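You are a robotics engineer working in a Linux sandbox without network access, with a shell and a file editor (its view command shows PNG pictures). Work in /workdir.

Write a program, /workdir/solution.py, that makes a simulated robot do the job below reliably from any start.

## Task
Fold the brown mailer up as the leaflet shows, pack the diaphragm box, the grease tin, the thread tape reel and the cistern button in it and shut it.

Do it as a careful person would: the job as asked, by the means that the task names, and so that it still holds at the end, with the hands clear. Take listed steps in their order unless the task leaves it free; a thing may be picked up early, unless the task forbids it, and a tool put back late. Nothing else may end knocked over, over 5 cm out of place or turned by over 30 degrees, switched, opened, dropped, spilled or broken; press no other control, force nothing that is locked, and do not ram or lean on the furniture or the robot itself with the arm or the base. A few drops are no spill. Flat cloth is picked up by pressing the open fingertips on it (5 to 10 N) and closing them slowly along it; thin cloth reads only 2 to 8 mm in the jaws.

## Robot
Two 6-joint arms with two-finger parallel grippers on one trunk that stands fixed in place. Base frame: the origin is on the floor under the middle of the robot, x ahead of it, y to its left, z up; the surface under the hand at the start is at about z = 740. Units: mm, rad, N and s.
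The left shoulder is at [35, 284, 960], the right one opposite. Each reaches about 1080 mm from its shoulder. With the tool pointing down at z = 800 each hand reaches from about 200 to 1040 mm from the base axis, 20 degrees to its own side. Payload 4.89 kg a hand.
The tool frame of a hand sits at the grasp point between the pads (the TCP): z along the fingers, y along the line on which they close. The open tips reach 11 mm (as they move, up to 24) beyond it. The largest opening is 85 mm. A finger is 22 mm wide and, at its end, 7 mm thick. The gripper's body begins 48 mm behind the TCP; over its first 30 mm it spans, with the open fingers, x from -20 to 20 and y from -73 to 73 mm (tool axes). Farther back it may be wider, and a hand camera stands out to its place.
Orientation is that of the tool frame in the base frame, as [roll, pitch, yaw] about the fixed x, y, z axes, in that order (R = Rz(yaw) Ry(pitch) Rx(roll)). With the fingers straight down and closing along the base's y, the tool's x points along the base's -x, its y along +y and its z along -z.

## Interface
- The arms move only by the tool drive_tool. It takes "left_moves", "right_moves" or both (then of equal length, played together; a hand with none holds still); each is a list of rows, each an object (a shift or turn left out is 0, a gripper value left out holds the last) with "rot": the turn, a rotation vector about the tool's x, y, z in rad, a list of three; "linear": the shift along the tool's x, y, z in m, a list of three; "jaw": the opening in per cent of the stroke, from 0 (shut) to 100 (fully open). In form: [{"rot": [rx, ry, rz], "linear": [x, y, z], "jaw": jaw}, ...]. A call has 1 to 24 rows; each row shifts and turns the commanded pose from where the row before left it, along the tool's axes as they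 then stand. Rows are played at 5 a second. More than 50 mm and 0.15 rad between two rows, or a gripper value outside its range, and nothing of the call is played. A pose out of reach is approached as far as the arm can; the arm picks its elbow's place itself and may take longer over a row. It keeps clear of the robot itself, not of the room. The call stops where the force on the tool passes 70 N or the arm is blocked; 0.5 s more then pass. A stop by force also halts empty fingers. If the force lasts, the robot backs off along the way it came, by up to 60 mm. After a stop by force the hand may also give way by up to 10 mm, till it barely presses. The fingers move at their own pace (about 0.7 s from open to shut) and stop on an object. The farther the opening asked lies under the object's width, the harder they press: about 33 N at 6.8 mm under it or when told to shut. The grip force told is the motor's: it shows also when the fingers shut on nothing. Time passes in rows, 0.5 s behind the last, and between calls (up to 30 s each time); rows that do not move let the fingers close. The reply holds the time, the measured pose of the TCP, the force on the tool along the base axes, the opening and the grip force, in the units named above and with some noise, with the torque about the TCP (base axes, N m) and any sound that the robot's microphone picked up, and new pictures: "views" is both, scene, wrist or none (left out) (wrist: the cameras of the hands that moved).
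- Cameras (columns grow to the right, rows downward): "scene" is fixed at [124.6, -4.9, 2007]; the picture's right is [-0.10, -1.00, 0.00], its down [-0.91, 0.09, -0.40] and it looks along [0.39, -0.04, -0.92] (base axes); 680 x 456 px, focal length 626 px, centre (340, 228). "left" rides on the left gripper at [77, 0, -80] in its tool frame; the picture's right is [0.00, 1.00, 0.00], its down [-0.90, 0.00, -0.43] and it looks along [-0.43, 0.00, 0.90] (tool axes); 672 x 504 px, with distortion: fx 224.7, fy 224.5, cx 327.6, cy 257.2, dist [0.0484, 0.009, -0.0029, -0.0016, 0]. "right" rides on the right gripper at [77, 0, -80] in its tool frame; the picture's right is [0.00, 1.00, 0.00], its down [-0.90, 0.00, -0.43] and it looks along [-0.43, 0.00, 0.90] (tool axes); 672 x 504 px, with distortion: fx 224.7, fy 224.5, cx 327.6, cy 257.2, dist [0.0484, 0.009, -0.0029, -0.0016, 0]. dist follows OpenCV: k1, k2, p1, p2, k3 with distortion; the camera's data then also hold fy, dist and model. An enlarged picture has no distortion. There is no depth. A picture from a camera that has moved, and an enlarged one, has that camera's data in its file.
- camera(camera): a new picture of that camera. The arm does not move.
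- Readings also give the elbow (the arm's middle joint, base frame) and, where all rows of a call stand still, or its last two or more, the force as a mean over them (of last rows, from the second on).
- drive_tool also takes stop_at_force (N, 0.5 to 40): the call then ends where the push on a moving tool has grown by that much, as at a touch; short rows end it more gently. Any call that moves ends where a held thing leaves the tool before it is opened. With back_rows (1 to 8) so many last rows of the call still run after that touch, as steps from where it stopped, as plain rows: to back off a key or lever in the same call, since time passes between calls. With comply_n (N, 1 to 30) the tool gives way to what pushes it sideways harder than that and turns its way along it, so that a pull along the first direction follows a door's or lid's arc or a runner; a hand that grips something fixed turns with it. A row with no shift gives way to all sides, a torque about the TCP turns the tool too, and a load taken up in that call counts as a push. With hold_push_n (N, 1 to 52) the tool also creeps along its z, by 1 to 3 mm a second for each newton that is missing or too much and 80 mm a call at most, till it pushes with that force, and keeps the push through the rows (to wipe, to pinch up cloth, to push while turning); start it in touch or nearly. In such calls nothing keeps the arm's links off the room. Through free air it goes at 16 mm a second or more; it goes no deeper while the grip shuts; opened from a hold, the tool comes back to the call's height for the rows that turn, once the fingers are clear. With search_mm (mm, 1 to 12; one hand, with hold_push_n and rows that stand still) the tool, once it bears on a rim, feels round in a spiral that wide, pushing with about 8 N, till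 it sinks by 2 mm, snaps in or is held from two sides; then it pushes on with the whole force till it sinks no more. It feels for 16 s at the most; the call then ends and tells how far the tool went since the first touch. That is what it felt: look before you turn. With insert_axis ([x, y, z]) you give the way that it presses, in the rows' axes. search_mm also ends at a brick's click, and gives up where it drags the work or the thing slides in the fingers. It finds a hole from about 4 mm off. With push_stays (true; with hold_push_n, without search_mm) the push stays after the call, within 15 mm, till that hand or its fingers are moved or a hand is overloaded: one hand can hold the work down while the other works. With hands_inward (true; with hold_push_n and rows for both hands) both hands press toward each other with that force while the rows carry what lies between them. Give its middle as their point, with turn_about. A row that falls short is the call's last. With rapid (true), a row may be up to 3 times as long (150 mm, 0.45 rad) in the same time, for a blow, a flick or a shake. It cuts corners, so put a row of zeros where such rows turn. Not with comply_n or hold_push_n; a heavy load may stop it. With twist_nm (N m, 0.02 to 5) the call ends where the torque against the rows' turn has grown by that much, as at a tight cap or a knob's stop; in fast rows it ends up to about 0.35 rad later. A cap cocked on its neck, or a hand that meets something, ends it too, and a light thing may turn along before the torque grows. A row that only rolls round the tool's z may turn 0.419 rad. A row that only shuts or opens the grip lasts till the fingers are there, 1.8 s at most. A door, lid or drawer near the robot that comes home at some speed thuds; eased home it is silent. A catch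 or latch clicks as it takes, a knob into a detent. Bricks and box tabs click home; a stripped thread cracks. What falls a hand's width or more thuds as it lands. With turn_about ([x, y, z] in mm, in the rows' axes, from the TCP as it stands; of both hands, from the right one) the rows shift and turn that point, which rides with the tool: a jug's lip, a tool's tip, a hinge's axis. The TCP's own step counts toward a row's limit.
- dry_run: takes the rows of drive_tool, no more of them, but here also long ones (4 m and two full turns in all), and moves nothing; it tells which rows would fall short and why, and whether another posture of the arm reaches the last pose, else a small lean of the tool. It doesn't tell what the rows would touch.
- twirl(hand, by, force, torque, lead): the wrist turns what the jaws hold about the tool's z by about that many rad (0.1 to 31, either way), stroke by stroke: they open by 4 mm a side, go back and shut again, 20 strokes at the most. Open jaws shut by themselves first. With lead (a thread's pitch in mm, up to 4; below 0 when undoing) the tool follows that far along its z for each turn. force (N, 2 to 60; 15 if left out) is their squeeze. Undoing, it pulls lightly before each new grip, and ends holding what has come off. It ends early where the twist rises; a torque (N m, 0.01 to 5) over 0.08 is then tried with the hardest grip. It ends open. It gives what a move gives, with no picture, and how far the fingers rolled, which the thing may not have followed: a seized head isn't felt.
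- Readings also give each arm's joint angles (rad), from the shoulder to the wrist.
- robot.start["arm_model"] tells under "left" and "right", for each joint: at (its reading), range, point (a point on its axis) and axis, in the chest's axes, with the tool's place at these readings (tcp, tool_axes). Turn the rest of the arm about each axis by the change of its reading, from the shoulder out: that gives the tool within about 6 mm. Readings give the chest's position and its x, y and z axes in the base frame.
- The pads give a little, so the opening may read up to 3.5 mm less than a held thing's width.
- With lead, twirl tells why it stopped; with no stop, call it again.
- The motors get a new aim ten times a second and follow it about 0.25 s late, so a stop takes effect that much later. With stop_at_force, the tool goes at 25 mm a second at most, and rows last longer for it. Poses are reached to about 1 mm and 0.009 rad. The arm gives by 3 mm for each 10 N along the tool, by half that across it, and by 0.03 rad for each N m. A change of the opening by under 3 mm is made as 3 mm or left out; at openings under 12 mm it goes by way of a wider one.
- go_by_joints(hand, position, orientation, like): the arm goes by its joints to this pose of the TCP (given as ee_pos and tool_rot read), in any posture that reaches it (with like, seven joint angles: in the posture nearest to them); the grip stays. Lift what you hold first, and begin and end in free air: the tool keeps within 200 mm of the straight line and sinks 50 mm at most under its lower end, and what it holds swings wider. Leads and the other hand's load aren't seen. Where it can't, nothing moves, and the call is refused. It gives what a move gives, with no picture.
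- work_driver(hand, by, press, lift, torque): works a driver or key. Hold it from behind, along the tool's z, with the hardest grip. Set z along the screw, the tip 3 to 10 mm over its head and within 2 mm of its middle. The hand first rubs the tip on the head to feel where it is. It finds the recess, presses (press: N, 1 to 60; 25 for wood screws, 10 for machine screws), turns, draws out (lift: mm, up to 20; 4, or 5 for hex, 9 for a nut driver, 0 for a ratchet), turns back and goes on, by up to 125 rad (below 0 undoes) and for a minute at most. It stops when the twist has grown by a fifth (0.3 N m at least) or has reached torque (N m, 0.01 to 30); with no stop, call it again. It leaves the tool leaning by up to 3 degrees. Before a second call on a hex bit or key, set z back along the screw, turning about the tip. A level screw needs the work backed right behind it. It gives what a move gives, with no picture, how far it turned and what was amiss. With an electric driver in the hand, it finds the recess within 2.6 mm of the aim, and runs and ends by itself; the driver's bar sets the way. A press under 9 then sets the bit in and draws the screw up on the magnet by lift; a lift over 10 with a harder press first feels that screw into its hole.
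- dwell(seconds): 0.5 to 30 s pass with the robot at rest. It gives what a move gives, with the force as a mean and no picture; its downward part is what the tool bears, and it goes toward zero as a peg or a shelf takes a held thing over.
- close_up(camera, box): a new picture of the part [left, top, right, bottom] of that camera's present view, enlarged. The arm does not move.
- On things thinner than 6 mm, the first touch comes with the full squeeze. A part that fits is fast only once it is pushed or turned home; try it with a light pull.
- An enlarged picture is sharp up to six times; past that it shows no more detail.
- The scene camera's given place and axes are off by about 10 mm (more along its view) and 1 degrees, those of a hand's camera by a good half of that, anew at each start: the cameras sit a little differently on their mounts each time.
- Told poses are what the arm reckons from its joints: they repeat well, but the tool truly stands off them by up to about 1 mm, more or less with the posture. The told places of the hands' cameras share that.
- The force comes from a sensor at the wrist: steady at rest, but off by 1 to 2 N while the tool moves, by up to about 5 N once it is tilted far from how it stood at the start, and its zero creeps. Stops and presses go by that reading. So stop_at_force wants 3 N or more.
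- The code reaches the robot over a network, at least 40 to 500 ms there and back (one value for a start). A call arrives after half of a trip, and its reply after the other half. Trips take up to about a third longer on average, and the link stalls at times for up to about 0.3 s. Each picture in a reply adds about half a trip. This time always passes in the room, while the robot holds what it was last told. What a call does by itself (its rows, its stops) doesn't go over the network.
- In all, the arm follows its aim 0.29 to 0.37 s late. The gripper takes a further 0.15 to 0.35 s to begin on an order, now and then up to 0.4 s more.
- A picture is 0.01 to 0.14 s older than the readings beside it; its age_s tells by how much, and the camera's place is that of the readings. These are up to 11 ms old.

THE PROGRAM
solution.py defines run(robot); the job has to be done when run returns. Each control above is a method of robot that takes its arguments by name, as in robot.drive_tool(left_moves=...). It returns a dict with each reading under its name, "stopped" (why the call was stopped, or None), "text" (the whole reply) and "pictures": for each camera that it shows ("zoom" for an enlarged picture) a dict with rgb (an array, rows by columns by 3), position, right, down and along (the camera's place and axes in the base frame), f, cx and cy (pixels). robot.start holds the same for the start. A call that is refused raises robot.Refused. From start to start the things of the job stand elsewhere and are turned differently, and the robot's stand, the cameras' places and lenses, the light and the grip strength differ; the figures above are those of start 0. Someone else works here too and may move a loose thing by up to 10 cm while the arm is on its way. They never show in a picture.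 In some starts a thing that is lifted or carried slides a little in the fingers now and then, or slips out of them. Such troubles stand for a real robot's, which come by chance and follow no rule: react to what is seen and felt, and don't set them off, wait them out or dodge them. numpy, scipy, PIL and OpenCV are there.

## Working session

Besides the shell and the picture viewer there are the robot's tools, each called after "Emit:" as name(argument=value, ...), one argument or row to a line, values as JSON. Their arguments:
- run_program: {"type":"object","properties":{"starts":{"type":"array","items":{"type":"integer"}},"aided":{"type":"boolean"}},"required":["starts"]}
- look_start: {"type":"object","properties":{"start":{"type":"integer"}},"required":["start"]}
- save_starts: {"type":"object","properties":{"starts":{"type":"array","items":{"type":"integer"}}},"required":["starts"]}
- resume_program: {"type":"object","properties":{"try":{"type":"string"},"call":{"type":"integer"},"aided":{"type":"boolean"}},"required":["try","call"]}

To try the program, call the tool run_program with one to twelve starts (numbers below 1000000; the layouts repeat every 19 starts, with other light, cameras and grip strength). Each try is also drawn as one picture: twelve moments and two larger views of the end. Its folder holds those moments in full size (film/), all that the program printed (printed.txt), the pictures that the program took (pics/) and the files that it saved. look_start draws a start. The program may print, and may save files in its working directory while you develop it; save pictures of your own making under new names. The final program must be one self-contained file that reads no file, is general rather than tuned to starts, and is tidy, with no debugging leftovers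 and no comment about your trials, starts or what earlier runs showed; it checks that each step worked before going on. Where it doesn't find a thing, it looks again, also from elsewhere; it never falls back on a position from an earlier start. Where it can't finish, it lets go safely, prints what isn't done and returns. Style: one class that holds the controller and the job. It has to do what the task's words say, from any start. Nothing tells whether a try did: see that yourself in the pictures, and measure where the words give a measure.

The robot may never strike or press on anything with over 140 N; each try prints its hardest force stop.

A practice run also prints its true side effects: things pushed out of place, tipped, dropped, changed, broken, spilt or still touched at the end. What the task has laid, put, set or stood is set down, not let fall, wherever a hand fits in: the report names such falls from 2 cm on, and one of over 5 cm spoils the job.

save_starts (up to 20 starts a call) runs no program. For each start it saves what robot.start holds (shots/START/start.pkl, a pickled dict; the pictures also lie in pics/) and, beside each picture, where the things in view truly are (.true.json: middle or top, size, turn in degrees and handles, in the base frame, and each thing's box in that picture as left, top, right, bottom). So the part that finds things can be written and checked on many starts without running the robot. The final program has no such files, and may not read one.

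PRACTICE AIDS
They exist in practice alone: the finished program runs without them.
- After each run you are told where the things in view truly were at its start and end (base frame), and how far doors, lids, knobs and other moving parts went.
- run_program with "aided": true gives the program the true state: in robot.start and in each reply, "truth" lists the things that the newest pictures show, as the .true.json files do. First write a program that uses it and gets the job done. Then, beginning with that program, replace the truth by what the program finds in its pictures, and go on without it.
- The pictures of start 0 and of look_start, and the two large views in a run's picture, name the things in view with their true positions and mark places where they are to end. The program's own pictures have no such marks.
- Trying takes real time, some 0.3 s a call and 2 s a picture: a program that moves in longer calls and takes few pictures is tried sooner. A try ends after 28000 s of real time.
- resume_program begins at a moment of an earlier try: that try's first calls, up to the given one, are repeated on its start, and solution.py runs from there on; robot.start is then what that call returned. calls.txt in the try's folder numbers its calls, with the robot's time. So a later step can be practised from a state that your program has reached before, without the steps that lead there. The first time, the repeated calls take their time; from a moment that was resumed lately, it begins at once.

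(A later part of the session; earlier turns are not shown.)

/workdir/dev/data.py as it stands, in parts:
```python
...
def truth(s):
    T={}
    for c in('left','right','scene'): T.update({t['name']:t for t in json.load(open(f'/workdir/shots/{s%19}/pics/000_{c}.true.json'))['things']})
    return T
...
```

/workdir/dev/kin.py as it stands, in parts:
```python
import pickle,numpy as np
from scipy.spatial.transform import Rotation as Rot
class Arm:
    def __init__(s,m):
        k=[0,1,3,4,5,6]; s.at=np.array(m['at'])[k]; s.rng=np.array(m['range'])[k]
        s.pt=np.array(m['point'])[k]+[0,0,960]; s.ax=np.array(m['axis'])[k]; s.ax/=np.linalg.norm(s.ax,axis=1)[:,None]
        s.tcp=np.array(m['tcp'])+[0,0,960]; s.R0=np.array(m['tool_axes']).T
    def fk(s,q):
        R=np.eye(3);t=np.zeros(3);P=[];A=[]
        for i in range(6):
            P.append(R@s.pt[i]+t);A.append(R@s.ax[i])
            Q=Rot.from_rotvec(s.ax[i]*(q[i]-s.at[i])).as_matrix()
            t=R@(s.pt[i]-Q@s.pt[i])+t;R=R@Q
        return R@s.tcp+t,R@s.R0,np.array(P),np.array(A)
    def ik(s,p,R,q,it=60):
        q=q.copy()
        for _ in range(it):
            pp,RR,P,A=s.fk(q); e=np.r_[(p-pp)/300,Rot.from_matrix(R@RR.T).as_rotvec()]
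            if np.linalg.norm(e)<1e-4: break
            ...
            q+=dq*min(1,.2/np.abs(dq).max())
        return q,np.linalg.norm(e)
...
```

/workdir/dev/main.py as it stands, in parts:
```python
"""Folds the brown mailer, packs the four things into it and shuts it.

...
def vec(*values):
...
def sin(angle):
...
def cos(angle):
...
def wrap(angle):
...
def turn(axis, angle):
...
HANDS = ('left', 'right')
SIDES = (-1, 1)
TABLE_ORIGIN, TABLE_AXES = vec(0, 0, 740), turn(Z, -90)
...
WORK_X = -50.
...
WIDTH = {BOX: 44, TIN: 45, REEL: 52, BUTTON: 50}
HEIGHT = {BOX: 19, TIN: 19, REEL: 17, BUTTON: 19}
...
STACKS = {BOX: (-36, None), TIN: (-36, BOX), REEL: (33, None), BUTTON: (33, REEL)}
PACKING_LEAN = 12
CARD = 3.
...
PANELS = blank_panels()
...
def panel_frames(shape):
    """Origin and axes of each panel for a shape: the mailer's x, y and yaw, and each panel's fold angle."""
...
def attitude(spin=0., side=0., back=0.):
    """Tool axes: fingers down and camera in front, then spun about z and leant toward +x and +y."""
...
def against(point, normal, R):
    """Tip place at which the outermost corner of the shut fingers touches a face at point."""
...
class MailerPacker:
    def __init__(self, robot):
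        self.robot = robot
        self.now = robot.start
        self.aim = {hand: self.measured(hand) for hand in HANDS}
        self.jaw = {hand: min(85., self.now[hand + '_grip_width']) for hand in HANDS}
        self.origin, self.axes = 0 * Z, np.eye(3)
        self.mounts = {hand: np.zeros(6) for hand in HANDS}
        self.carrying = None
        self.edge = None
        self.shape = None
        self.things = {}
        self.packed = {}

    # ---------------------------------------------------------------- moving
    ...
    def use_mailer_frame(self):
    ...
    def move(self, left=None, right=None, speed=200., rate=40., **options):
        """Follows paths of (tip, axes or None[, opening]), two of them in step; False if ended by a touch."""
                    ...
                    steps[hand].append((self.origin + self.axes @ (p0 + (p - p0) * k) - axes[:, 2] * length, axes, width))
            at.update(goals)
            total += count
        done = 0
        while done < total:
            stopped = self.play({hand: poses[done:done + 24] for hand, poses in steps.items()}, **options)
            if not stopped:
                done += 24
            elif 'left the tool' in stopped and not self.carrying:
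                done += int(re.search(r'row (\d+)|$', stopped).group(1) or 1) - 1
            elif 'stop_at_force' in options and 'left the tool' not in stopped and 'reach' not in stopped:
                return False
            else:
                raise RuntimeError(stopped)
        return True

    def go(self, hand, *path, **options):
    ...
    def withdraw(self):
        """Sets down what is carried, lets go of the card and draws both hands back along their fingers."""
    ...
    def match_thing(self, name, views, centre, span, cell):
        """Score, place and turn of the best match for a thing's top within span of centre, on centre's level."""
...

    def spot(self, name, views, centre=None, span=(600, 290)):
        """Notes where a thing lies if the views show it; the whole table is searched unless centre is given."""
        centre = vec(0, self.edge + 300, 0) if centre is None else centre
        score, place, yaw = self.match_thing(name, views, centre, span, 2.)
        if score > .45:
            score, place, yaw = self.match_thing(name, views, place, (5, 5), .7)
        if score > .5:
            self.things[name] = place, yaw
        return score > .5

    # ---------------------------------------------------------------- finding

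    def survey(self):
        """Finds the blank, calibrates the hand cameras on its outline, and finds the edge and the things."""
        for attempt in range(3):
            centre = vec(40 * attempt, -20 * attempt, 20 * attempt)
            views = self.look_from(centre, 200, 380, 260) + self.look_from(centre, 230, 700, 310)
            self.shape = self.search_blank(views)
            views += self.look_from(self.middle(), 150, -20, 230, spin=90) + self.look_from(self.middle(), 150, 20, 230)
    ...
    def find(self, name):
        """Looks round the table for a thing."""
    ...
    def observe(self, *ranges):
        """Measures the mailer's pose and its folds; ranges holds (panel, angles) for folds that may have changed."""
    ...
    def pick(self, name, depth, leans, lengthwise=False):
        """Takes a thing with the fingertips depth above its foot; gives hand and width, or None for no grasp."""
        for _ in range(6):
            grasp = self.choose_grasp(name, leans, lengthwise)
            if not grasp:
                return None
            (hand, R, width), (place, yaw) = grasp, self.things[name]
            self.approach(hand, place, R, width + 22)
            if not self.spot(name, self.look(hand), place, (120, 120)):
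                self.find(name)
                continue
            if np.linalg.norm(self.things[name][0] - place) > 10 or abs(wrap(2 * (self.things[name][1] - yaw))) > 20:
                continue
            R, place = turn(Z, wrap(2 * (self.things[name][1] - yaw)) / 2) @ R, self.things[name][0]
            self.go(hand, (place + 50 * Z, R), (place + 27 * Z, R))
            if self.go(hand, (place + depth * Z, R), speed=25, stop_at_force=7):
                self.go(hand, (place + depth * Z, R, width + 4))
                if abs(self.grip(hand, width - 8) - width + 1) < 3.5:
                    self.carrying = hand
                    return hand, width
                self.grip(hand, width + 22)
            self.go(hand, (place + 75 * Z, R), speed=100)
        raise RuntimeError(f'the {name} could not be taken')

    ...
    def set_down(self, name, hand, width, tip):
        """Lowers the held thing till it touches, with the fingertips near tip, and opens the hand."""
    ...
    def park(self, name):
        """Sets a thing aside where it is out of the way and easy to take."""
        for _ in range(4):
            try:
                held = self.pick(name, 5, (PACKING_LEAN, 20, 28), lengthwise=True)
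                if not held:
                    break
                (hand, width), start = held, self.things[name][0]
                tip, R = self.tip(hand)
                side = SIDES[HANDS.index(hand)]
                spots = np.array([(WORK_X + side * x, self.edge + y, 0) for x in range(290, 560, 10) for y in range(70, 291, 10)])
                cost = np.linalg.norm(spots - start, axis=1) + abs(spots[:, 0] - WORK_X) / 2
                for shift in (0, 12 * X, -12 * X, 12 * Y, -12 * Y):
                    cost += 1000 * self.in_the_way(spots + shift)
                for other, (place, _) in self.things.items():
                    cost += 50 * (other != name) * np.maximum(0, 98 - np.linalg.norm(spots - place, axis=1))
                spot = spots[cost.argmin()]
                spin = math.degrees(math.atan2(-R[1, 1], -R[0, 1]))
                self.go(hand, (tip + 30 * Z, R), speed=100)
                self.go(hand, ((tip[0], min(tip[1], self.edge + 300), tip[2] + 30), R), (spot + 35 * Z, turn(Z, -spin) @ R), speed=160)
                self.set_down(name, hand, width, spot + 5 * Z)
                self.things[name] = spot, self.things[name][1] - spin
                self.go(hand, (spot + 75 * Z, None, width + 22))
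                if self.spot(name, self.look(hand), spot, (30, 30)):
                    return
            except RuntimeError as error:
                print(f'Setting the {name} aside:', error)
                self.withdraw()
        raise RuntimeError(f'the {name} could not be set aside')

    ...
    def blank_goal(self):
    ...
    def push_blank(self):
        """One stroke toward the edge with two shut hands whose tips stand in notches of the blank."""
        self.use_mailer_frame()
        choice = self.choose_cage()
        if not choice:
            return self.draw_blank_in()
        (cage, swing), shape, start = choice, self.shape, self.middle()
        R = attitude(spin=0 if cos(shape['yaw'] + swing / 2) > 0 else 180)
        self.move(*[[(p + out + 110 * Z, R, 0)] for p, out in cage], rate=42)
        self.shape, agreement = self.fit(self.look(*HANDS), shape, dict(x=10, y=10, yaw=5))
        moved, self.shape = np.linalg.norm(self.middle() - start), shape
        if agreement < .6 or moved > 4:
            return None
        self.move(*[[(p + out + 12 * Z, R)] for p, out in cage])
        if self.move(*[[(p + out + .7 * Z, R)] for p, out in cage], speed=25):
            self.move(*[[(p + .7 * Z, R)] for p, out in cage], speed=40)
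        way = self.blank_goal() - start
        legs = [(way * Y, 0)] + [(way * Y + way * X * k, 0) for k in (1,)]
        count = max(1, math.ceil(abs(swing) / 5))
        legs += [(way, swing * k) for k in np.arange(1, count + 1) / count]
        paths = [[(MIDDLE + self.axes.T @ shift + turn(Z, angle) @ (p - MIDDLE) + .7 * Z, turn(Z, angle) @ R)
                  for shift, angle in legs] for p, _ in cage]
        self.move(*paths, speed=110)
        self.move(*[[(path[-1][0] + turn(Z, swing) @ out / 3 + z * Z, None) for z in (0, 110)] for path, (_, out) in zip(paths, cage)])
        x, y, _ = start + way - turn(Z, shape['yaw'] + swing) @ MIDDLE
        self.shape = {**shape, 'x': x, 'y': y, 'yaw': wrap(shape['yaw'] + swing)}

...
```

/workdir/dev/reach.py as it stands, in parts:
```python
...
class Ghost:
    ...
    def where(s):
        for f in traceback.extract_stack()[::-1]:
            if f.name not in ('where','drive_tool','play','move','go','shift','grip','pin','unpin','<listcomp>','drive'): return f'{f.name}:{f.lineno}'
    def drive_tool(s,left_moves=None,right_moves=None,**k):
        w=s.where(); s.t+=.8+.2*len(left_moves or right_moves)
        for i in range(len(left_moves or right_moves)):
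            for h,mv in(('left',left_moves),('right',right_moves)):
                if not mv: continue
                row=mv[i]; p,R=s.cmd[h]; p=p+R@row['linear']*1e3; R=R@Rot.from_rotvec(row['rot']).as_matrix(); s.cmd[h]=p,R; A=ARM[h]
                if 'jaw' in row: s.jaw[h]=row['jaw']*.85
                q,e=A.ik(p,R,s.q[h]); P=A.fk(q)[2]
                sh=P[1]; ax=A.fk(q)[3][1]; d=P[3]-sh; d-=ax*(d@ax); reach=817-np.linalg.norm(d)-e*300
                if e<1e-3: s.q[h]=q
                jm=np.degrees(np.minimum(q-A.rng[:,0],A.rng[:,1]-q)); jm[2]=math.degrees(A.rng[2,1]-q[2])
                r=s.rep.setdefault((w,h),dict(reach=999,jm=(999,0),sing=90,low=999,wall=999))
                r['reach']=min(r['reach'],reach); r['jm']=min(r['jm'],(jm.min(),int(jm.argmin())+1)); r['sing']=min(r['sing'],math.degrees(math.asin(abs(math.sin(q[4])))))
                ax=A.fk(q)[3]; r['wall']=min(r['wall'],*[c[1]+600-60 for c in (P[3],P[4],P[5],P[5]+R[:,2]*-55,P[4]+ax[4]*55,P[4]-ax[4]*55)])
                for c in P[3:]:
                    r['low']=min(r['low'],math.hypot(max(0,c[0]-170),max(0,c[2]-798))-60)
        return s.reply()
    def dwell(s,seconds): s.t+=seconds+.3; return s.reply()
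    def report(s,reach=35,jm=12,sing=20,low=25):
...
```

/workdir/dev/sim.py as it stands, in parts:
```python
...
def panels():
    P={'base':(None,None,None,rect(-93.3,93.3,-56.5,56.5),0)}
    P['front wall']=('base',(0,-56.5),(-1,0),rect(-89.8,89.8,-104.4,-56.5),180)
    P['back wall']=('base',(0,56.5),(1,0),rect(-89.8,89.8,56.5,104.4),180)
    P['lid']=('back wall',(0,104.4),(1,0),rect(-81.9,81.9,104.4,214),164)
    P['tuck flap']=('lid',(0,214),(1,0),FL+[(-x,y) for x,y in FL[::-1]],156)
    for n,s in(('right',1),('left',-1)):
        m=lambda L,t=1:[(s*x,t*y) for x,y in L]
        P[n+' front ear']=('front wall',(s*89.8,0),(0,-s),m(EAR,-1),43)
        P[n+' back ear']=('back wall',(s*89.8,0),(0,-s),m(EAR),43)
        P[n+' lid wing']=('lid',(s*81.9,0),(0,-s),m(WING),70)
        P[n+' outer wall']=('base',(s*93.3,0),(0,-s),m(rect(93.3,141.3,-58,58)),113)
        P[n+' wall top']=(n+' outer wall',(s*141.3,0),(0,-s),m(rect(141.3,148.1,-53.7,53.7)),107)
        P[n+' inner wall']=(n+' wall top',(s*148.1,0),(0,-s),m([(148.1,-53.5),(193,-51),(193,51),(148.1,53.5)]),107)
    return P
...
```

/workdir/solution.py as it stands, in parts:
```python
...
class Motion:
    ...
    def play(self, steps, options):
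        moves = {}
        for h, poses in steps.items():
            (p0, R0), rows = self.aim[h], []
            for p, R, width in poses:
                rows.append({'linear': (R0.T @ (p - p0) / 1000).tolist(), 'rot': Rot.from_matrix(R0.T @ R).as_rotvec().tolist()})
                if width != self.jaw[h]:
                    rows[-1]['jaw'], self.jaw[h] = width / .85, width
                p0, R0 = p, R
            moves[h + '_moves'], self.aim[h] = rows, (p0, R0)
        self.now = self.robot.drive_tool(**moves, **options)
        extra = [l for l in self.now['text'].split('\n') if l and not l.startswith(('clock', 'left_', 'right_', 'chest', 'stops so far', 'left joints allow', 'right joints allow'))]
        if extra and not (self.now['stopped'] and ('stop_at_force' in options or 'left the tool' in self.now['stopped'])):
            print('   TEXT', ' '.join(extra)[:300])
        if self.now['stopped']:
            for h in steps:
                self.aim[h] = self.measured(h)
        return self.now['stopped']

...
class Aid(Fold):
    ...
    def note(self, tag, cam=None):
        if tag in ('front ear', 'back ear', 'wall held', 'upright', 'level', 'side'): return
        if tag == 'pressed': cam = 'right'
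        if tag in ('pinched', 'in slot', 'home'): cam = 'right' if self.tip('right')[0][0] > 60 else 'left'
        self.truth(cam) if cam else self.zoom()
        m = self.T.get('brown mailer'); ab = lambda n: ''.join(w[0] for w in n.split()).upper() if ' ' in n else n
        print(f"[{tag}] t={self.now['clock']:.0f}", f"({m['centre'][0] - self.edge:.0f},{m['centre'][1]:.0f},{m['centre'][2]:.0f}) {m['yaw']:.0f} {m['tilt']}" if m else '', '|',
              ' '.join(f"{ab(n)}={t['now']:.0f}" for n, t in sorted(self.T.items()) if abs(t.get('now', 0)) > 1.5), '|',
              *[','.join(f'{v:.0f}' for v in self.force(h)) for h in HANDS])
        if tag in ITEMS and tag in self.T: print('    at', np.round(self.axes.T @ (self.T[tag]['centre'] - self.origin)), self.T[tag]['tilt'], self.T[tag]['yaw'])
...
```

```bash
cd /workdir/dev; python3 - <<'EOF'
s=open('main.py').read()
s=s.replace("""        self.move(*[[(p + out + 12 * Z, R)] for p, out in cage])
        if self.move(*[[(p + out + .7 * Z, R)] for p, out in cage], speed=25):
            self.move(*[[(p + .7 * Z, R)] for p, out in cage], speed=40)
        way = self.blank_goal() - start
        legs = [(way * Y, 0)] + [(way * Y + way * X * k, 0) for k in (1,)]
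        count = max(1, math.ceil(abs(swing) / 5))
        legs += [(way, swing * k) for k in np.arange(1, count + 1) / count]
""","""        self.move(*[[(p + out + 8 * Z, R)] for p, out in cage])
        self.move(*[[(p + out + .7 * Z, R), (p + .7 * Z, R)] for p, out in cage], speed=40)
        way = self.blank_goal() - start
        legs = [(way * Y, 0)] + [(way, angle) for angle in np.linspace(0, swing, 1 + math.ceil(abs(swing) / 5))]
""")
a=s.index("    def spot("); b=s.index("    # ---------------------------------------------------------------- finding")
s=s[:a]+'''    def spot(self, name, views, centres=None, span=(600, 290)):
        """Notes where a thing lies if the views show it near one of the centres, else anywhere on the table."""
        score, place, yaw = max((self.match_thing(name, views, centre, span, 2.) for centre in centres or [vec(0, self.edge + 300, 0)]),
                                key=lambda match: match[0])
        if score > .45:
            score, place, yaw = self.match_thing(name, views, place, (5, 5), .7)
        if score > .5:
            self.things[name] = place, yaw
        return score > .5

'''+s[b:]
s=s.replace("self.look(hand), place, (120, 120))","self.look(hand), [place], (120, 120))").replace("self.look(hand), spot, (30, 30))","self.look(hand), [spot], (30, 30))")
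s=s.replace("        self.packed = {}\n","")
s+='''    # ---------------------------------------------------------------- folding the tray

    def achieve(self, what, action, ranges, done):
        """Does a folding step, again and harder if need be, until the measured shape says that it is done."""
        for attempt in range(3):
            self.use_mailer_frame()
            try:
                action(attempt)
            except RuntimeError as error:
                print(f'{what}:', error)
                self.withdraw()
            self.observe(*ranges)
            if done(self.shape):
                return
        raise RuntimeError(f'{what} did not work')

    def pin(self, hand, x, y, R, depth):
        """Holds the card down: the arm gives, so that it presses with about 2 N for each mm of depth."""
        self.go(hand, (against((x, y, CARD - depth), Z, R), R), speed=50)

    def unpin(self, hand):
        x, y, _ = self.tip(hand)[0]
        self.go(hand, ((x, y, 15), None), ((x, y - 12, 100), None))

    @staticmethod
    def behind_lid(angle, x=None, reach=None):
        """The right fingertip behind the back wall and the lid when these stand at angle."""
        R = attitude(-90, np.interp(angle, (50, 100), (55, 20)), np.interp(angle, (25, 80, 95, 140), (0, 36, 36, 0)))
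        x = np.interp(angle, (20, 70, 100, 115), (104, 92, 40, 20)) if x is None else x
        reach = np.interp(angle, (70, 100, 120, 140), (112, 100, 95, 37)) if reach is None else reach
        out = vec(0, sin(angle), -cos(angle))
        return against(vec(x, 56.5 + reach * cos(angle), 1.5 + reach * sin(angle)) + 1.5 * out, out, R), R

    def fold_back_wall(self, attempt):
        """Pressing on the overhang tips the lid up for a finger to get under it and fold it far over."""
        up, rod, leant, flank = attitude(), attitude(-90, 55), attitude(back=-18), attitude(-90, -18)
        self.move(left=[((0, -100, 120), up, 60), ((0, -100, 12), up)], right=[((190, 168, 120), rod, 0), ((155, 168, 30), rod)])
        self.go('left', ((0, -100, -7), up), speed=40)
        self.go('right', ((145, 168, 13), rod), ((106, 168, 13), rod), speed=100)
        self.go('left', ((0, -100, 3), up), speed=15)
        self.go('left', ((0, -100, 25), up), ((15, -12, 35), leant, 75))
        self.pin('left', 15, -12, leant, 10)
        self.go('right', *[self.behind_lid(a) for a in (*range(10, 111, 10), *range(100, 39, -10))], speed=100)
        self.go('left', ((15, -12, 15), leant), ((15, -20, 40), leant), ((-172, -10, 50), flank), ((-172, 0, 15), flank), rate=42)
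        self.pin('left', -172, 0, flank, 16)
        self.go('right', *[self.behind_lid(a) for a in range(50, 151, 10)], speed=100)
        self.go('right', (self.behind_lid(155)[0] - (10 + 4 * attempt) * Z, None), speed=30)
        self.robot.dwell(seconds=9)
        self.go('right', *[self.behind_lid(a, 20, 37 if a > 105 else 60) for a in range(150, 89, -10)],
                self.behind_lid(80, 70, 90), self.behind_lid(65, 110, 100),
                ((170, 130, 100), attitude(-90, 45, 15)), ((210, 110, 130), attitude(-45, 30)), speed=130)
        self.go('left', ((-172, 0, 30), flank), ((-172, -10, 120), flank, 0))

    @staticmethod
    def before_front_wall(angle, gap=0.):
        """The right fingertip under or before the front wall when that stands at angle."""
        lean = np.interp(angle, (60, 110), (30, 0))
        R, hinge = attitude(0, 18, -lean), vec(40, -56.5, 1.5)
        along, out = vec(0, -cos(angle), sin(angle)), vec(0, -sin(angle), -cos(angle))
        if angle < 90 - lean:
            face, down = vec(0, cos(lean), sin(lean)), vec(0, sin(lean), -cos(lean))
            return hinge + 48 * along + 1.5 * out + 14 * down - (11 + gap) * face, R
        return against(hinge + np.interp(angle, (100, 160), (34, 38)) * along + (1.5 + gap) * out, out, R), R

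    def fold_front_wall(self, attempt):
        post = attitude(0, -19, -11)
        start, R = self.before_front_wall(0, 2)
        self.move(left=[((-90, -15, 120), post, 0), ((-32, -2, 70), post), ((-32, 11, 20), post)],
                  right=[((200, -40, 150), attitude(0, 18), 0), (start + (20, -25, 100), attitude(0, 18, -15))])
        self.pin('left', -32, 11, post, 17)
        self.go('right', (start + (0, -16, 20), R), (start + (0, -10, -10), R), (start + (0, 0, -8), R), speed=120)
        self.go('right', *[self.before_front_wall(a) for a in range(0, 151, 10)], speed=55)
        self.go('right', (self.before_front_wall(155)[0] - (10 + 4 * attempt) * Z, None), speed=30)
        self.robot.dwell(seconds=9)
        self.go('right', *[self.before_front_wall(a) for a in range(150, 69, -10)], self.before_front_wall(70, 15), speed=80)
        self.go('right', (self.before_front_wall(70, 15)[0] + (40, 0, 90), attitude(0, 20, -10)))
        self.unpin('left')

    @staticmethod
    def outside_ear(side, end, angle, gap=0.):
        """A fingertip outside an ear (end: -1 front, 1 back) when that is turned in by angle."""
        if end > 0:
            R = attitude(0, side * 40, np.interp(angle, (35, 85), (0, -24)))
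        else:
            R = attitude(0, side * np.interp(angle, (35, 80), (25, 40)))
        along, out = vec(side * cos(angle), -end * sin(angle), 0), vec(side * sin(angle), end * cos(angle), 0)
        hinge = vec(side * 89.8, end * 56.5, np.interp(angle, (35, 90), (10, 17)))
        return against(hinge + np.interp(angle, (0, 30, 60), (44, 40, 34)) * along + (1.5 + gap) * out, out, R), R

    def fold_ears(self, side):
        work, other = HANDS[::-side]
        post = attitude(0, -side * 14, -10)
        sweep = (*range(0, 161, 16), 130, 110, 90)
        start, R = self.outside_ear(side, -1, 0, 46)
        self.move(**{other: [((-side * 60, -10, 110), post, 0), ((-side * 25, 6, 20), post)],
                     work: [(start + (side * 40, -10, 100), R, 0)]})
        self.pin(other, -side * 25, 6, post, 10)
        self.go(work, (start, R))
        self.go(work, *[self.outside_ear(side, -1, a) for a in sweep], speed=60)
        start, R = self.outside_ear(side, 1, 0, 44)
        self.go(work, ((side * 135, -10, 22), R), ((side * 172, 30, 22), R), ((side * 172, start[1], 22), R), (start, R), speed=120)
        self.go(work, *[self.outside_ear(side, 1, a) for a in sweep], speed=60)
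        self.go(work, ((side * 140, 0, 30), None), ((side * 160, -10, 110), attitude(0, side * 25)), speed=120)
        self.unpin(other)

    def slide_tray(self, inset):
        """Takes the tray by its front wall and slides it, square to the edge, till its middle is inset behind that."""
        def slide(_):
            R = attitude(90, 8)
            self.go('right', ((60, -60, 120), R, 36), ((38, -60, 70), R), ((34, -59, 22), R), ((34, -56.5, 22), R, 6))
            self.grip('right', 0)
            self.shape.update(y=self.edge + inset, yaw=0.)
            self.use_mailer_frame()
            self.go('right', ((34, -56.5, 22), R), speed=70)
            self.grip('right', 30)
            self.go('right', ((44, -58, 110), R))

        self.achieve('Sliding the tray', slide, (),
                     lambda shape: abs(shape['y'] - self.edge - inset) < inset / 10 + 3 and abs(shape['yaw']) < 5)

    @staticmethod
    def fork(side, x, y, z, lean, width=40.):
        """The open hand, leant outward, with its inner fingertip x from the tray's middle at height z."""
        reach = width / 2 + 3.75
        R = attitude(0, side * lean, np.interp(lean, (25, 55), (-10, 3)))
        return vec(side * (x + reach * cos(lean)), y, z - reach * sin(lean)), R, width

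    def roll_side(self, side):
        """Lifts a side at its overhanging corner, rolls it over the ears and presses its tabs home."""
        work, other = HANDS[::-side]
        post, up, thumb = attitude(-side * 45, -side * 16, -9), attitude(back=-10), attitude(side * 90, 0, -10)
        self.move(**{other: [((-side * 60, -10, 120), post, 0), ((-side * 32, 4, 20), post)],
                     work: [self.fork(side, 220, -46, 120, 40, 0), self.fork(side, 220, -48, 25, 58, 0)]})
        self.pin(other, -side * 38, 4, post, 14)
        self.go(work, self.fork(side, 210, -48, -20, 58, 0), self.fork(side, 175, -48, -20, 58, 0), speed=100)
        path = []
        for a in range(0, 91, 10):
            off = np.interp(a, (0, 30, 90), (16, 6, 3))
            path.append(self.fork(side, 93.3 + 80 * cos(a) + off * sin(a), np.interp(a, (35, 80), (-46, 0)),
                                  1.5 + 80 * sin(a) - off * cos(a), 58, 40 * (a > 60)))
        self.go(work, *path, speed=80)
        roll = ((84, 82, 58), (70, 78, 50), (61, 68, 40), (57, 56, 32), (56, 44, 20), (56, 32, 8), (57, 14, 0), (72, 13, -5))
        self.go(work, *[self.fork(side, x, 0, z, lean) for x, z, lean in roll], speed=50)
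        for attempt in range(3):
            self.go(work, ((side * 91, 0, 12), up, 22), speed=30)
            self.grip(work, 0)
            clicked = 'click' in self.now['text']
            self.grip(work, 26)
            self.go(work, ((side * 89, -12, 72), up), ((side * 89, -22, 76), attitude(side * 45, 0, -12), 0), ((side * 88, -12, 72), thumb))
            self.go(work, (against((side * 87, -7, 55), Z, thumb), thumb), speed=60)
            self.go(work, (against((side * 87, -7, 35 - 4 * attempt), Z, thumb), thumb), speed=20)
            if clicked or 'click' in self.now['text']:
                break
            self.go(work, ((side * 88, -12, 76), thumb), ((side * 80, -12, 76), up, 50), ((side * 80, 0, 13), up))
        else:
            raise RuntimeError('the tabs did not click')
        self.go(work, ((side * 88, -9, 60), thumb), ((side * 150, -35, 120), attitude(side * 45, side * 15, -10)))
        self.unpin(other)
        self.shape.update({work + ' wall': 90., work + ' top': 90., work + ' lining': 90., 'front': 90., 'back': 90.})

    def raise_walls(self):
        ears = [(f'{hand} {end} ear', range(-45, 16, 10)) for end in ('front', 'back') for hand in HANDS]
        self.achieve('Folding the back wall', self.fold_back_wall,
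                     [('back', range(0, 121, 6)), ('lid', range(-6, 25, 3)), *ears[2:]], lambda shape: shape['back'] > 86)
        self.achieve('Folding the front wall', self.fold_front_wall,
                     [('front', range(0, 91, 6)), *ears[:2]], lambda shape: shape['front'] > 83)

    def turn_ears_in(self):
        for hand, side in zip(HANDS[::-1], SIDES[::-1]):
            ears = [f'{hand} {end} ear' for end in ('front', 'back')]
            self.shape.update(dict.fromkeys(ears, 90.))
            self.achieve(f'Turning the {hand} ears in', lambda _: self.fold_ears(side),
                         [(ear, range(-40, 91, 10)) for ear in ears] + [('back', range(70, 101, 3))],
                         lambda shape: min(shape[ear] for ear in ears) > 55)

    def roll_sides(self):
        self.slide_tray(16)
        for hand, side in zip(HANDS[::-1], SIDES[::-1]):
            self.achieve(f'Rolling the {hand} side', lambda _: self.roll_side(side),
                         [(hand + ' wall', range(0, 91, 10))], lambda shape: min(shape[hand + ' wall'], shape[hand + ' lining']) > 80)
        self.slide_tray(90)

    # ---------------------------------------------------------------- packing

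    def slot(self, name):
        """Where a thing's foot belongs, in the mailer's frame: the four lie in two stacks, clear of the wings and flap."""
        x, below = STACKS[name]
        return vec(x, 4, CARD + HEIGHT.get(below, 0))

    def stow(self, name):
        depth = 5 if STACKS[name][1] else 7.5
        held = self.pick(name, depth, (PACKING_LEAN,))
        if not held:
            return self.park(name)
        (hand, width), R, goal = held, attitude(back=-PACKING_LEAN), self.slot(name)
        self.use_mailer_frame()
        tip = self.tip(hand)[0]
        if abs(tip[0]) > 100:
            side = np.sign(tip[0])
            self.go(hand, (tip + 30 * Z, None), speed=100)
            self.go(hand, ((side * 215, -15, 36), R), ((side * 145, -8, 72), R), speed=160)
        else:
            self.go(hand, ((tip[0], tip[1], 72), None), speed=100)
        self.go(hand, ((goal[0], goal[1], 70), R), speed=160)
        self.set_down(name, hand, width, goal + depth * Z)
        self.go(hand, ((goal[0], goal[1], 70), R))

    def seen_in_tray(self, name):
        """Looks into the tray from above and notes the thing's place if it is there."""
        self.use_mailer_frame()
        hand, side = min(zip(HANDS, SIDES), key=lambda pair: abs(self.tip(pair[0])[0][0]))
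        R, here = attitude(back=-PACKING_LEAN), self.tip(hand)[0]
        if abs(here[0]) > 100:
            self.go(hand, ((here[0], here[1], max(here[2], 110)), None), ((side * max(215, abs(here[0])), -15, 130), R))
        self.go(hand, ((self.slot(name)[0], 0, 105), R, 80))
        views = self.look(hand)
        self.go(hand, ((side * 215, -20, 120), R))
        return self.spot(name, views, [self.origin + (CARD + z) * Z for z in (0, HEIGHT.get(STACKS[name][1], 19))], (70, 40))

    def pack(self, name):
        for _ in range(6):
            try:
                self.stow(name)
            except RuntimeError as error:
                print(f'Packing the {name}:', error)
                self.withdraw()
                self.observe()
            if not self.seen_in_tray(name):
                self.find(name)
            elif np.linalg.norm(self.axes.T @ (self.things[name][0] - self.origin) - self.slot(name)) < 13:
                return
        raise RuntimeError(f'the {name} could not be packed')

    # ---------------------------------------------------------------- the lid

    def use_lid_frame(self):
        """The mailer's frame as it would be if the lid stood exactly upright on a square tray."""
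        p, R = panel_frames(self.shape)['lid']
        self.axes = R @ turn(X, -90)
        self.origin = p + R @ (0, 104.4, 1.5) - self.axes @ (0, 56.5, 49.4)

    def fold_wing(self, side):
        """Turns a wing in with the front finger and pinches it flat on the lid."""
        hand, R = HANDS[side > 0], attitude(-side * 90, side * 60)
        arc = [((side * (87.4 + 27 * cos(a) + 1.5 * sin(a)), 77.5 - 27 * sin(a) + 1.5 * cos(a), 98), R) for a in range(0, 91, 15)]
        self.go(hand, ((side * 150, 92, 115), R, 27), ((side * 114, 92, 98), R))
        self.go(hand, *arc, ((side * 40, 50.5, 96), R), speed=60)
        self.go(hand, ((side * 40, 54, 96), R, 12))
        self.grip(hand, 0)

    @staticmethod
    def outside_flap(angle, gap=0.):
        R, along, out = attitude(0, -30), vec(0, -sin(angle), cos(angle)), vec(0, cos(angle), sin(angle))
        return against(vec(-5, 56.5, 159) + 31 * along + (1.5 + gap) * out, out, R), R

    def crease_lid(self, attempt):
        """The right hand holds the lid while the left folds the flap; then each hand creases a wing."""
        self.use_lid_frame()
        R, start = attitude(-90, 55), self.outside_flap(0, 16)
        self.move(left=[((-200, 20, 240), start[1], 0)], right=[((190, 20, 200), R, 44), ((150, 56.5, 175), R)])
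        self.go('right', ((61, 56.5, 112), R), speed=100)
        self.grip('right', 0)
        self.go('left', (start[0] + (-60, 0, 50), None), start)
        self.go('left', *[self.outside_flap(a) for a in (*range(0, 121, 15), 125)], speed=60)
        self.robot.dwell(seconds=6)
        self.go('left', *[self.outside_flap(a) for a in (105, 85, 65)], self.outside_flap(60, 20),
                ((-170, 70, 200), attitude(45, -45)), speed=130)
        self.fold_wing(-1)
        self.grip('right', 30)
        self.go('right', ((150, 56.5, 170), R))
        self.fold_wing(1)
        self.move(*[[((s * 42, 58.5 - width / 2, 97), None, width) for width in range(16, 45, 4)] + [((s * 42, 36.5, 97), None, 70)]
                    for s in SIDES])
        self.move(*[[((s * 140, 36.5, 120), None), ((s * 190, 10, 170), attitude(-s * 45, s * 30))] for s in SIDES])

    @staticmethod
    def on_lid(angle, gap=0.):
        """The open right hand with its front finger on the lid; from 60 degrees on, its rear one backs the tray."""
        lean = np.interp(angle, (0, 30, 60, 90), (8, 18, 40, 10))
        along, out, across = vec(0, -sin(angle), cos(angle)), vec(0, cos(angle), sin(angle)), vec(0, cos(lean), -sin(lean))
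        reach = np.interp(angle, (0, 20, 40, 60, 75, 90), (86, 80, 66, 52.5, 55, 57))
        tip = vec(-10, 56.5, 49.4) + reach * along + (1.5 + gap) * out + across * (30 + 7.5 * (out @ across > 0))
        return tip + 4.1 * vec(0, sin(lean), cos(lean)), attitude(-90, 22, lean), 60

    @staticmethod
    def on_flap(lid, flap, reach=30., gap=0.):
        R, angle = attitude(0, -18, -33), lid + flap
        along, out = vec(0, -sin(angle), cos(angle)), vec(0, cos(angle), sin(angle))
        return against(vec(-5, 56.5 - 109.6 * sin(lid), 49.4 + 109.6 * cos(lid)) + reach * along + (1.5 + gap) * out, out, R), R

    def tuck_lid_in(self, attempt):
        """The right hand lowers the lid while the left first holds the tray and then guides the flap inside."""
        start, (above, R), hold = self.on_lid(-8, gap=8), self.on_flap(58, 55, gap=14), attitude(-90, -22)
        self.move(left=[((-140, -15, 130), hold, 0), ((-100, -15, 75), hold), ((-96, -15, 58), hold)],
                  right=[(start[0] + (190, 0, 10), start[1], 60), (start[0] + (140, 0, 0), None), start])
        self.go('left', ((-96, -15, 40), hold), speed=40)
        self.go('right', *[self.on_lid(a) for a in range(-8, 57, 8)], self.on_lid(62), speed=60)
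        self.go('left', ((-97, -15, 58), hold), ((-115, -70, 72), attitude(-60, -25, -10)),
                ((-70, -115, above[2]), attitude(-20, -20, -25)), (above, R))
        self.go('left', *[self.on_flap(59, a) for a in range(60, 121, 10)], self.on_flap(59, 122), speed=60)
        for steps in (((64, 122, 28), (68, 121, 25)), ((73, 117, 17), (77, 112, 10))):
            self.move(left=[self.on_flap(*step) for step in steps], right=[self.on_lid(step[0] + 3) for step in steps], speed=30)
        self.go('left', ((-15, -85, 68), R), ((-130, -90, 130), attitude(0, -18, -20)))
        self.go('right', self.on_lid(86), self.on_lid(90), self.on_lid(90, gap=-2), speed=25)
        self.robot.dwell(seconds=8)
        self.go('right', self.on_lid(90, gap=10), ((150, -40, 170), None))

    def prepare_lid(self):
        self.observe(('lid', range(-10, 21, 3)))
        wings = [hand + ' wing' for hand in HANDS]
        self.shape.update(dict.fromkeys(wings, 95.), flap=64.)
        self.achieve('Creasing the lid', self.crease_lid,
                     [('lid', range(-10, 21, 3)), ('flap', range(0, 101, 8))] + [(wing, range(0, 111, 10)) for wing in wings],
                     lambda shape: shape['flap'] > 40 and min(shape[wing] for wing in wings) > 70)

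    def shut(self):
        self.shape.update(lid=90., flap=90.)
        self.achieve('Shutting the lid', self.tuck_lid_in, [('lid', range(0, 91, 5)), ('flap', range(50, 91, 10))],
                     lambda shape: shape['lid'] > 83)

    # ---------------------------------------------------------------- the job

    def work(self):
        steps = [('find the mailer and the things', self.survey),
                 ("bring the blank to the table's edge", self.place_blank),
                 ('raise the front and back wall', self.raise_walls),
                 ('turn the ears in', self.turn_ears_in),
                 ('roll the side walls over', self.roll_sides),
                 *[(f'pack the {name}', lambda name=name: self.pack(name)) for name in STACKS],
                 ('fold the wings and the flap', self.prepare_lid),
                 ('shut the lid', self.shut)]
        for index, (_, step) in enumerate(steps):
            try:
                step()
            except (RuntimeError, self.robot.Refused) as error:
                print(f'Stopped: {error}. Not done:', '; '.join(what for what, _ in steps[index:]))
                try:
                    self.withdraw()
                except (RuntimeError, self.robot.Refused) as error:
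                    print('The hands could not be drawn back:', error)
                return
        print('The mailer is folded, packed and shut.')


def run(robot):
    MailerPacker(robot).work()
'''
open('main.py','w').write(s)
EOF
python3 -c "import main"; awk 'length>135' main.py | wc -l
cat > ghost.py <<'EOF'
"""Runs main's whole job on the IK ghost with perfect sight, for the 19 layouts."""
import sys,io,contextlib,traceback; from reach import Ghost; from data import truth; from main import *
EDGE={0:370,1:570,2:420,3:470,4:420,5:420,6:470,7:520,8:570,9:420,10:520,11:420,12:420,13:470,14:420,15:470,16:420,17:420,18:520}
class G(Ghost):
    class Refused(Exception): pass
    def where(s):
        return '>'.join([f'{f.name}' for f in traceback.extract_stack() if f.filename.endswith('main.py') and f.name not in('play','move','go','grip','pin','unpin','work','<lambda>','achieve','hover')][-2:])
class J(MailerPacker):
    def look(s,*h): s.robot.t+=1.5; return []
    def search_blank(s,v): return dict(s.shape or s.s0)
    def search_edge(s,v): return s.e0
    def scan(s,v,sh,r): return {**sh,**{n:90. for n,_ in r if n in('back','front')}}
    def fit(s,v,sh,*a,**k): return dict(sh),1
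    def spot(s,n,v,c=None,span=None):
        s.things.setdefault(n,s.t0[n]); return True
    def grip(s,h,w): super().grip(h,w); s.robot.t+=1; return w+7
    def check_held(s,*a): pass
    def stow(s,n):
        super().stow(n)
        if abs(s.tip('left')[0][0])<100 or abs(s.tip('right')[0][0])<100: s.things[n]=(s.origin+s.axes@s.slot(n),90)
    def park(s,n): a=s.things[n][0]; super().park(n); s.log.append(f'{n[:4]}{np.int32(a-(WORK_X,s.edge,0))[:2]}>{np.int32(s.things[n][0]-(WORK_X,s.edge,0))[:2]}')
    def push_blank(s): s.log.append('push'); super().push_blank()
for n in eval(sys.argv[1]):
    T=truth(n); g=G(); j=J(g); j.log=[]; t=T['brown mailer']; to=lambda c:TABLE_AXES.T@(vec(*c)*(1,1,0))
    p=to(t['centre']); j.s0={**dict.fromkeys(PANELS,0.),'x':p[0],'y':p[1],'yaw':wrap(t['yaw']+90.)}; j.e0=EDGE[n]; j.t0={k:(to(T[k]['centre']),T[k]['yaw']+90) for k in WIDTH}
    print(n,EDGE[n],end=' '); j.work(); print('   t',round(g.t),*j.log); g.report(reach=8,jm=int(sys.argv[2]),sing=12,low=12)
EOF
sed -i "s/c\[1\]+600-60/c[1]+700-60/" reach.py; time python3 ghost.py "(0,1,8,18)" 8
```

```text
4
0 370 The mailer is folded, packed and shut.
   t 551 diap[-222   67]>[-290   80] grea[-129  375]>[-290  290] push
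   turn_ears_in>fold_ears left joint3 5
   roll_sides>roll_side right joint3 7
   shut>tuck_lid_in left joint3 7
1 570 The mailer is folded, packed and shut.
   t 584 diap[-145  131]>[-290  130] grea[103 346]>[520 290] thre[530 119]>[550 100] push
   observe>look_from right wall 15
   place_blank>push_blank right wall 34
8 570 The mailer is folded, packed and shut.
   t 583 grea[-129  222]>[-290  220] push push diap[-281  426]>[-360  290]
18 520 The mailer is folded, packed and shut.
   t 526 cist[233 275]>[290 270] push
real	0m19.679s
user	0m15.932s
sys	0m3.928s
```

```bash
cd /workdir/dev
python3 ghost.py "[2,3,4,5,6,7,9,10,11,12,13,14,15,16,17]" 7 | sed 's/The mailer is folded, packed and shut.//' | paste -sd' ' | sed 's/  */ /g; s/ \([0-9]* [345][27]0 t\)/\n\1/g'
```

```text
2 420 t 526 grea[-237 127]>[-290 130] push
3 470 t 556 diap[-298 204]>[-320 200] grea[-151 65]>[-300 70] push place_blank>push_blank right reach 6
4 420 t 574 diap[-250 169]>[-300 160] grea[-98 334]>[-290 290] push push
5 420 t 573 diap[-217 91]>[-290 90] cist[247 344]>[290 290] push push
6 470 t 550 diap[-271 363]>[-300 290] cist[174 98]>[290 210] push
7 520 t 551 diap[-268 371]>[-310 290] cist[169 43]>[290 70] push
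9 420 t 548 grea[-219 285]>[-290 290] cist[230 320]>[290 290] push
10 520 t 594 diap[-349 244]>[-380 260] thre[257 51]>[300 70] cist[187 267]>[290 270] push push
11 420 t 547 thre[262 158]>[290 160] cist[198 59]>[330 70] push
12 420 t 575 diap[-185 275]>[-290 270] grea[-241 153]>[-310 150] thre[293 162]>[340 160] push
13 470 t 593 diap[-299 102]>[-300 80] grea[-318 182]>[-370 180] thre[190 122]>[290 240] push push
14 420 t 570 diap[-243 191]>[-290 190] grea[-175 57]>[-290 70] cist[254 286]>[290 290] push
15 470 t 569 grea[-269 297]>[-290 290] cist[179 275]>[290 210] push push
16 420 t 572 diap[-170 324]>[-290 290] thre[215 366]>[310 180] push push
17 420 t 558 diap[-86 375]>[-290 290] grea[-144 125]>[-300 80] push
```

```bash
cd /workdir/dev; cat > tail.py <<'EOF'


import pickle, time
NAMES = {'front wall': 'front', 'back wall': 'back', 'tuck flap': 'flap'}
AB = lambda n: ''.join(w[0] for w in n.split()).upper() + ('n' if 'wing' in n else '') if ' ' in n else n


class Dev(MailerPacker):
    override = True

    def log(self, *a):
        with open('log.txt', 'a') as f:
            print(f"{self.now['clock']:.0f}", *a, file=f)

    def play(self, steps, **options):
        stopped = super().play(steps, **options)
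        extra = [l for l in self.now['text'].split('\n') if l and not l.startswith(('clock', 'left_', 'right_', 'chest', 'stops so far', 'left joints allow', 'right joints allow'))]
        if extra and 'views' not in options and not (stopped and ('stop_at_force' in options and 'left the' not in stopped or 'left the tool' in stopped and not self.carrying)):
            self.log('   TEXT', ' '.join(extra)[:200])
        return stopped

    def look(self, *hands):
        views = super().look(*hands)
        self.looks = getattr(self, 'looks', 0) + 1
        T = self.now.get('truth') or []
        T = T['things'] if isinstance(T, dict) else T
        self.T, self.true = {t['name']: t for t in T}, {}
        for n, t in self.T.items():
            if n == 'brown mailer':
                p = TABLE_AXES.T @ (t['centre'] - TABLE_ORIGIN)
                self.true.update(x=p[0], y=p[1], yaw=wrap(t['yaw'] + 90.))
            elif 'now' in t and n.startswith('brown mailer '):
                n = n[13:]
                self.true[NAMES.get(n, n.replace('lid wing', 'wing').replace('outer wall', 'wall').replace('wall top', 'top').replace('inner wall', 'lining'))] = t['now']
        return views

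    def fit(self, *a, **k):
        shape, self.agreement = super().fit(*a, **k)
        return shape, self.agreement

    def compare(self, tag):
        s, t = self.shape, self.true
        self.log(tag, f"L{self.looks} q={self.agreement:.2f} ({s['x']:.0f},{s['y'] - self.edge:.1f},{s['yaw']:.1f})",
                 'err ' + ','.join(f"{wrap(s[k] - t[k]):.1f}" for k in ('x', 'y', 'yaw')) if 'x' in t else '',
                 *[f"{AB(n)}={s[n]:.0f}" + (f"/{t[n]:.0f}" if n in t else '') for n in list(PANELS)[1:] if abs(s[n]) > 2 or abs(t.get(n, 0)) > 2])

    def survey(self):
        super().survey()
        self.compare(f'survey edge {self.edge}')

    def observe(self, *ranges):
        before, views = dict(self.shape), None
        try:
            views = super().observe(*ranges)
        except RuntimeError as e:
            self.log('OBSERVE FAILED', e)
            if not (self.true and self.override):
                raise
        self.compare('  observe')
        self.saved = getattr(self, 'saved', []) + [dict(look=self.looks, before=before, ranges=[(n, list(r)) for n, r in ranges], true=self.true, after=dict(self.shape), mounts=self.mounts, edge=self.edge)]
        pickle.dump(self.saved, open('observed.pkl', 'wb'))
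        if self.override:
            bad = [k for k, v in self.true.items() if abs(wrap(self.shape[k] - v)) > (2.5 if k in ('x', 'y', 'yaw') else 3 if k in ('back', 'lid', 'front') else 15)]
            if bad:
                self.log('    OVERRIDE', *map(AB, bad))
                self.shape.update({k: float(self.true[k]) for k in bad})
            self.use_mailer_frame()
        return views or self.look(*HANDS)

    def match_thing(self, *a):
        r = super().match_thing(*a)
        self.score = r[0]
        return r

    def spot(self, name, views, centres=None, span=(600, 290)):
        ok = super().spot(name, views, centres, span)
        t = self.T.get(name)
        err = np.round(self.things[name][0] - TABLE_AXES.T @ (t['centre'] - TABLE_ORIGIN) + HEIGHT[name] / 2 * Z) if ok and t else None
        if centres or (err is not None and abs(err).max() > 3):
            self.log('    spot', name[:4], f'L{self.looks} {self.score:.2f}', np.int32(self.things[name][0] - (0, self.edge, 0)) if ok else 'NOT SEEN', 'err', err, f"tilt {t['tilt']}" if t and t['tilt'] else '')
        return ok

    def set_down(self, name, hand, width, tip):
        super().set_down(name, hand, width, tip)
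        self.log('    down', name[:4], np.round(self.tip(hand)[0] - tip, 1))

    def withdraw(self):
        self.log('WITHDRAW')
        super().withdraw()


def announce(name):
    def method(self, *a, **k):
        self.log(name, *a)
        try:
            return getattr(MailerPacker, name)(self, *a, **k)
        except Exception as e:
            self.log('ERROR in', name, str(e)[:150])
            raise
    setattr(Dev, name, method)


for name in 'park push_blank find fold_back_wall fold_front_wall fold_ears slide_tray roll_side stow crease_lid tuck_lid_in draw_blank_in'.split():
    announce(name)


def run(robot):
    Dev(robot).work()
EOF
cat > mk.sh <<'EOF'
#!/bin/bash
cd /workdir; if [ "$1" = final ]; then cp dev/main.py solution.py; else cat dev/main.py dev/tail.py $@ > solution.py; fi; python3 -c "import solution"
EOF
./mk.sh
```

```text
(no output)
```

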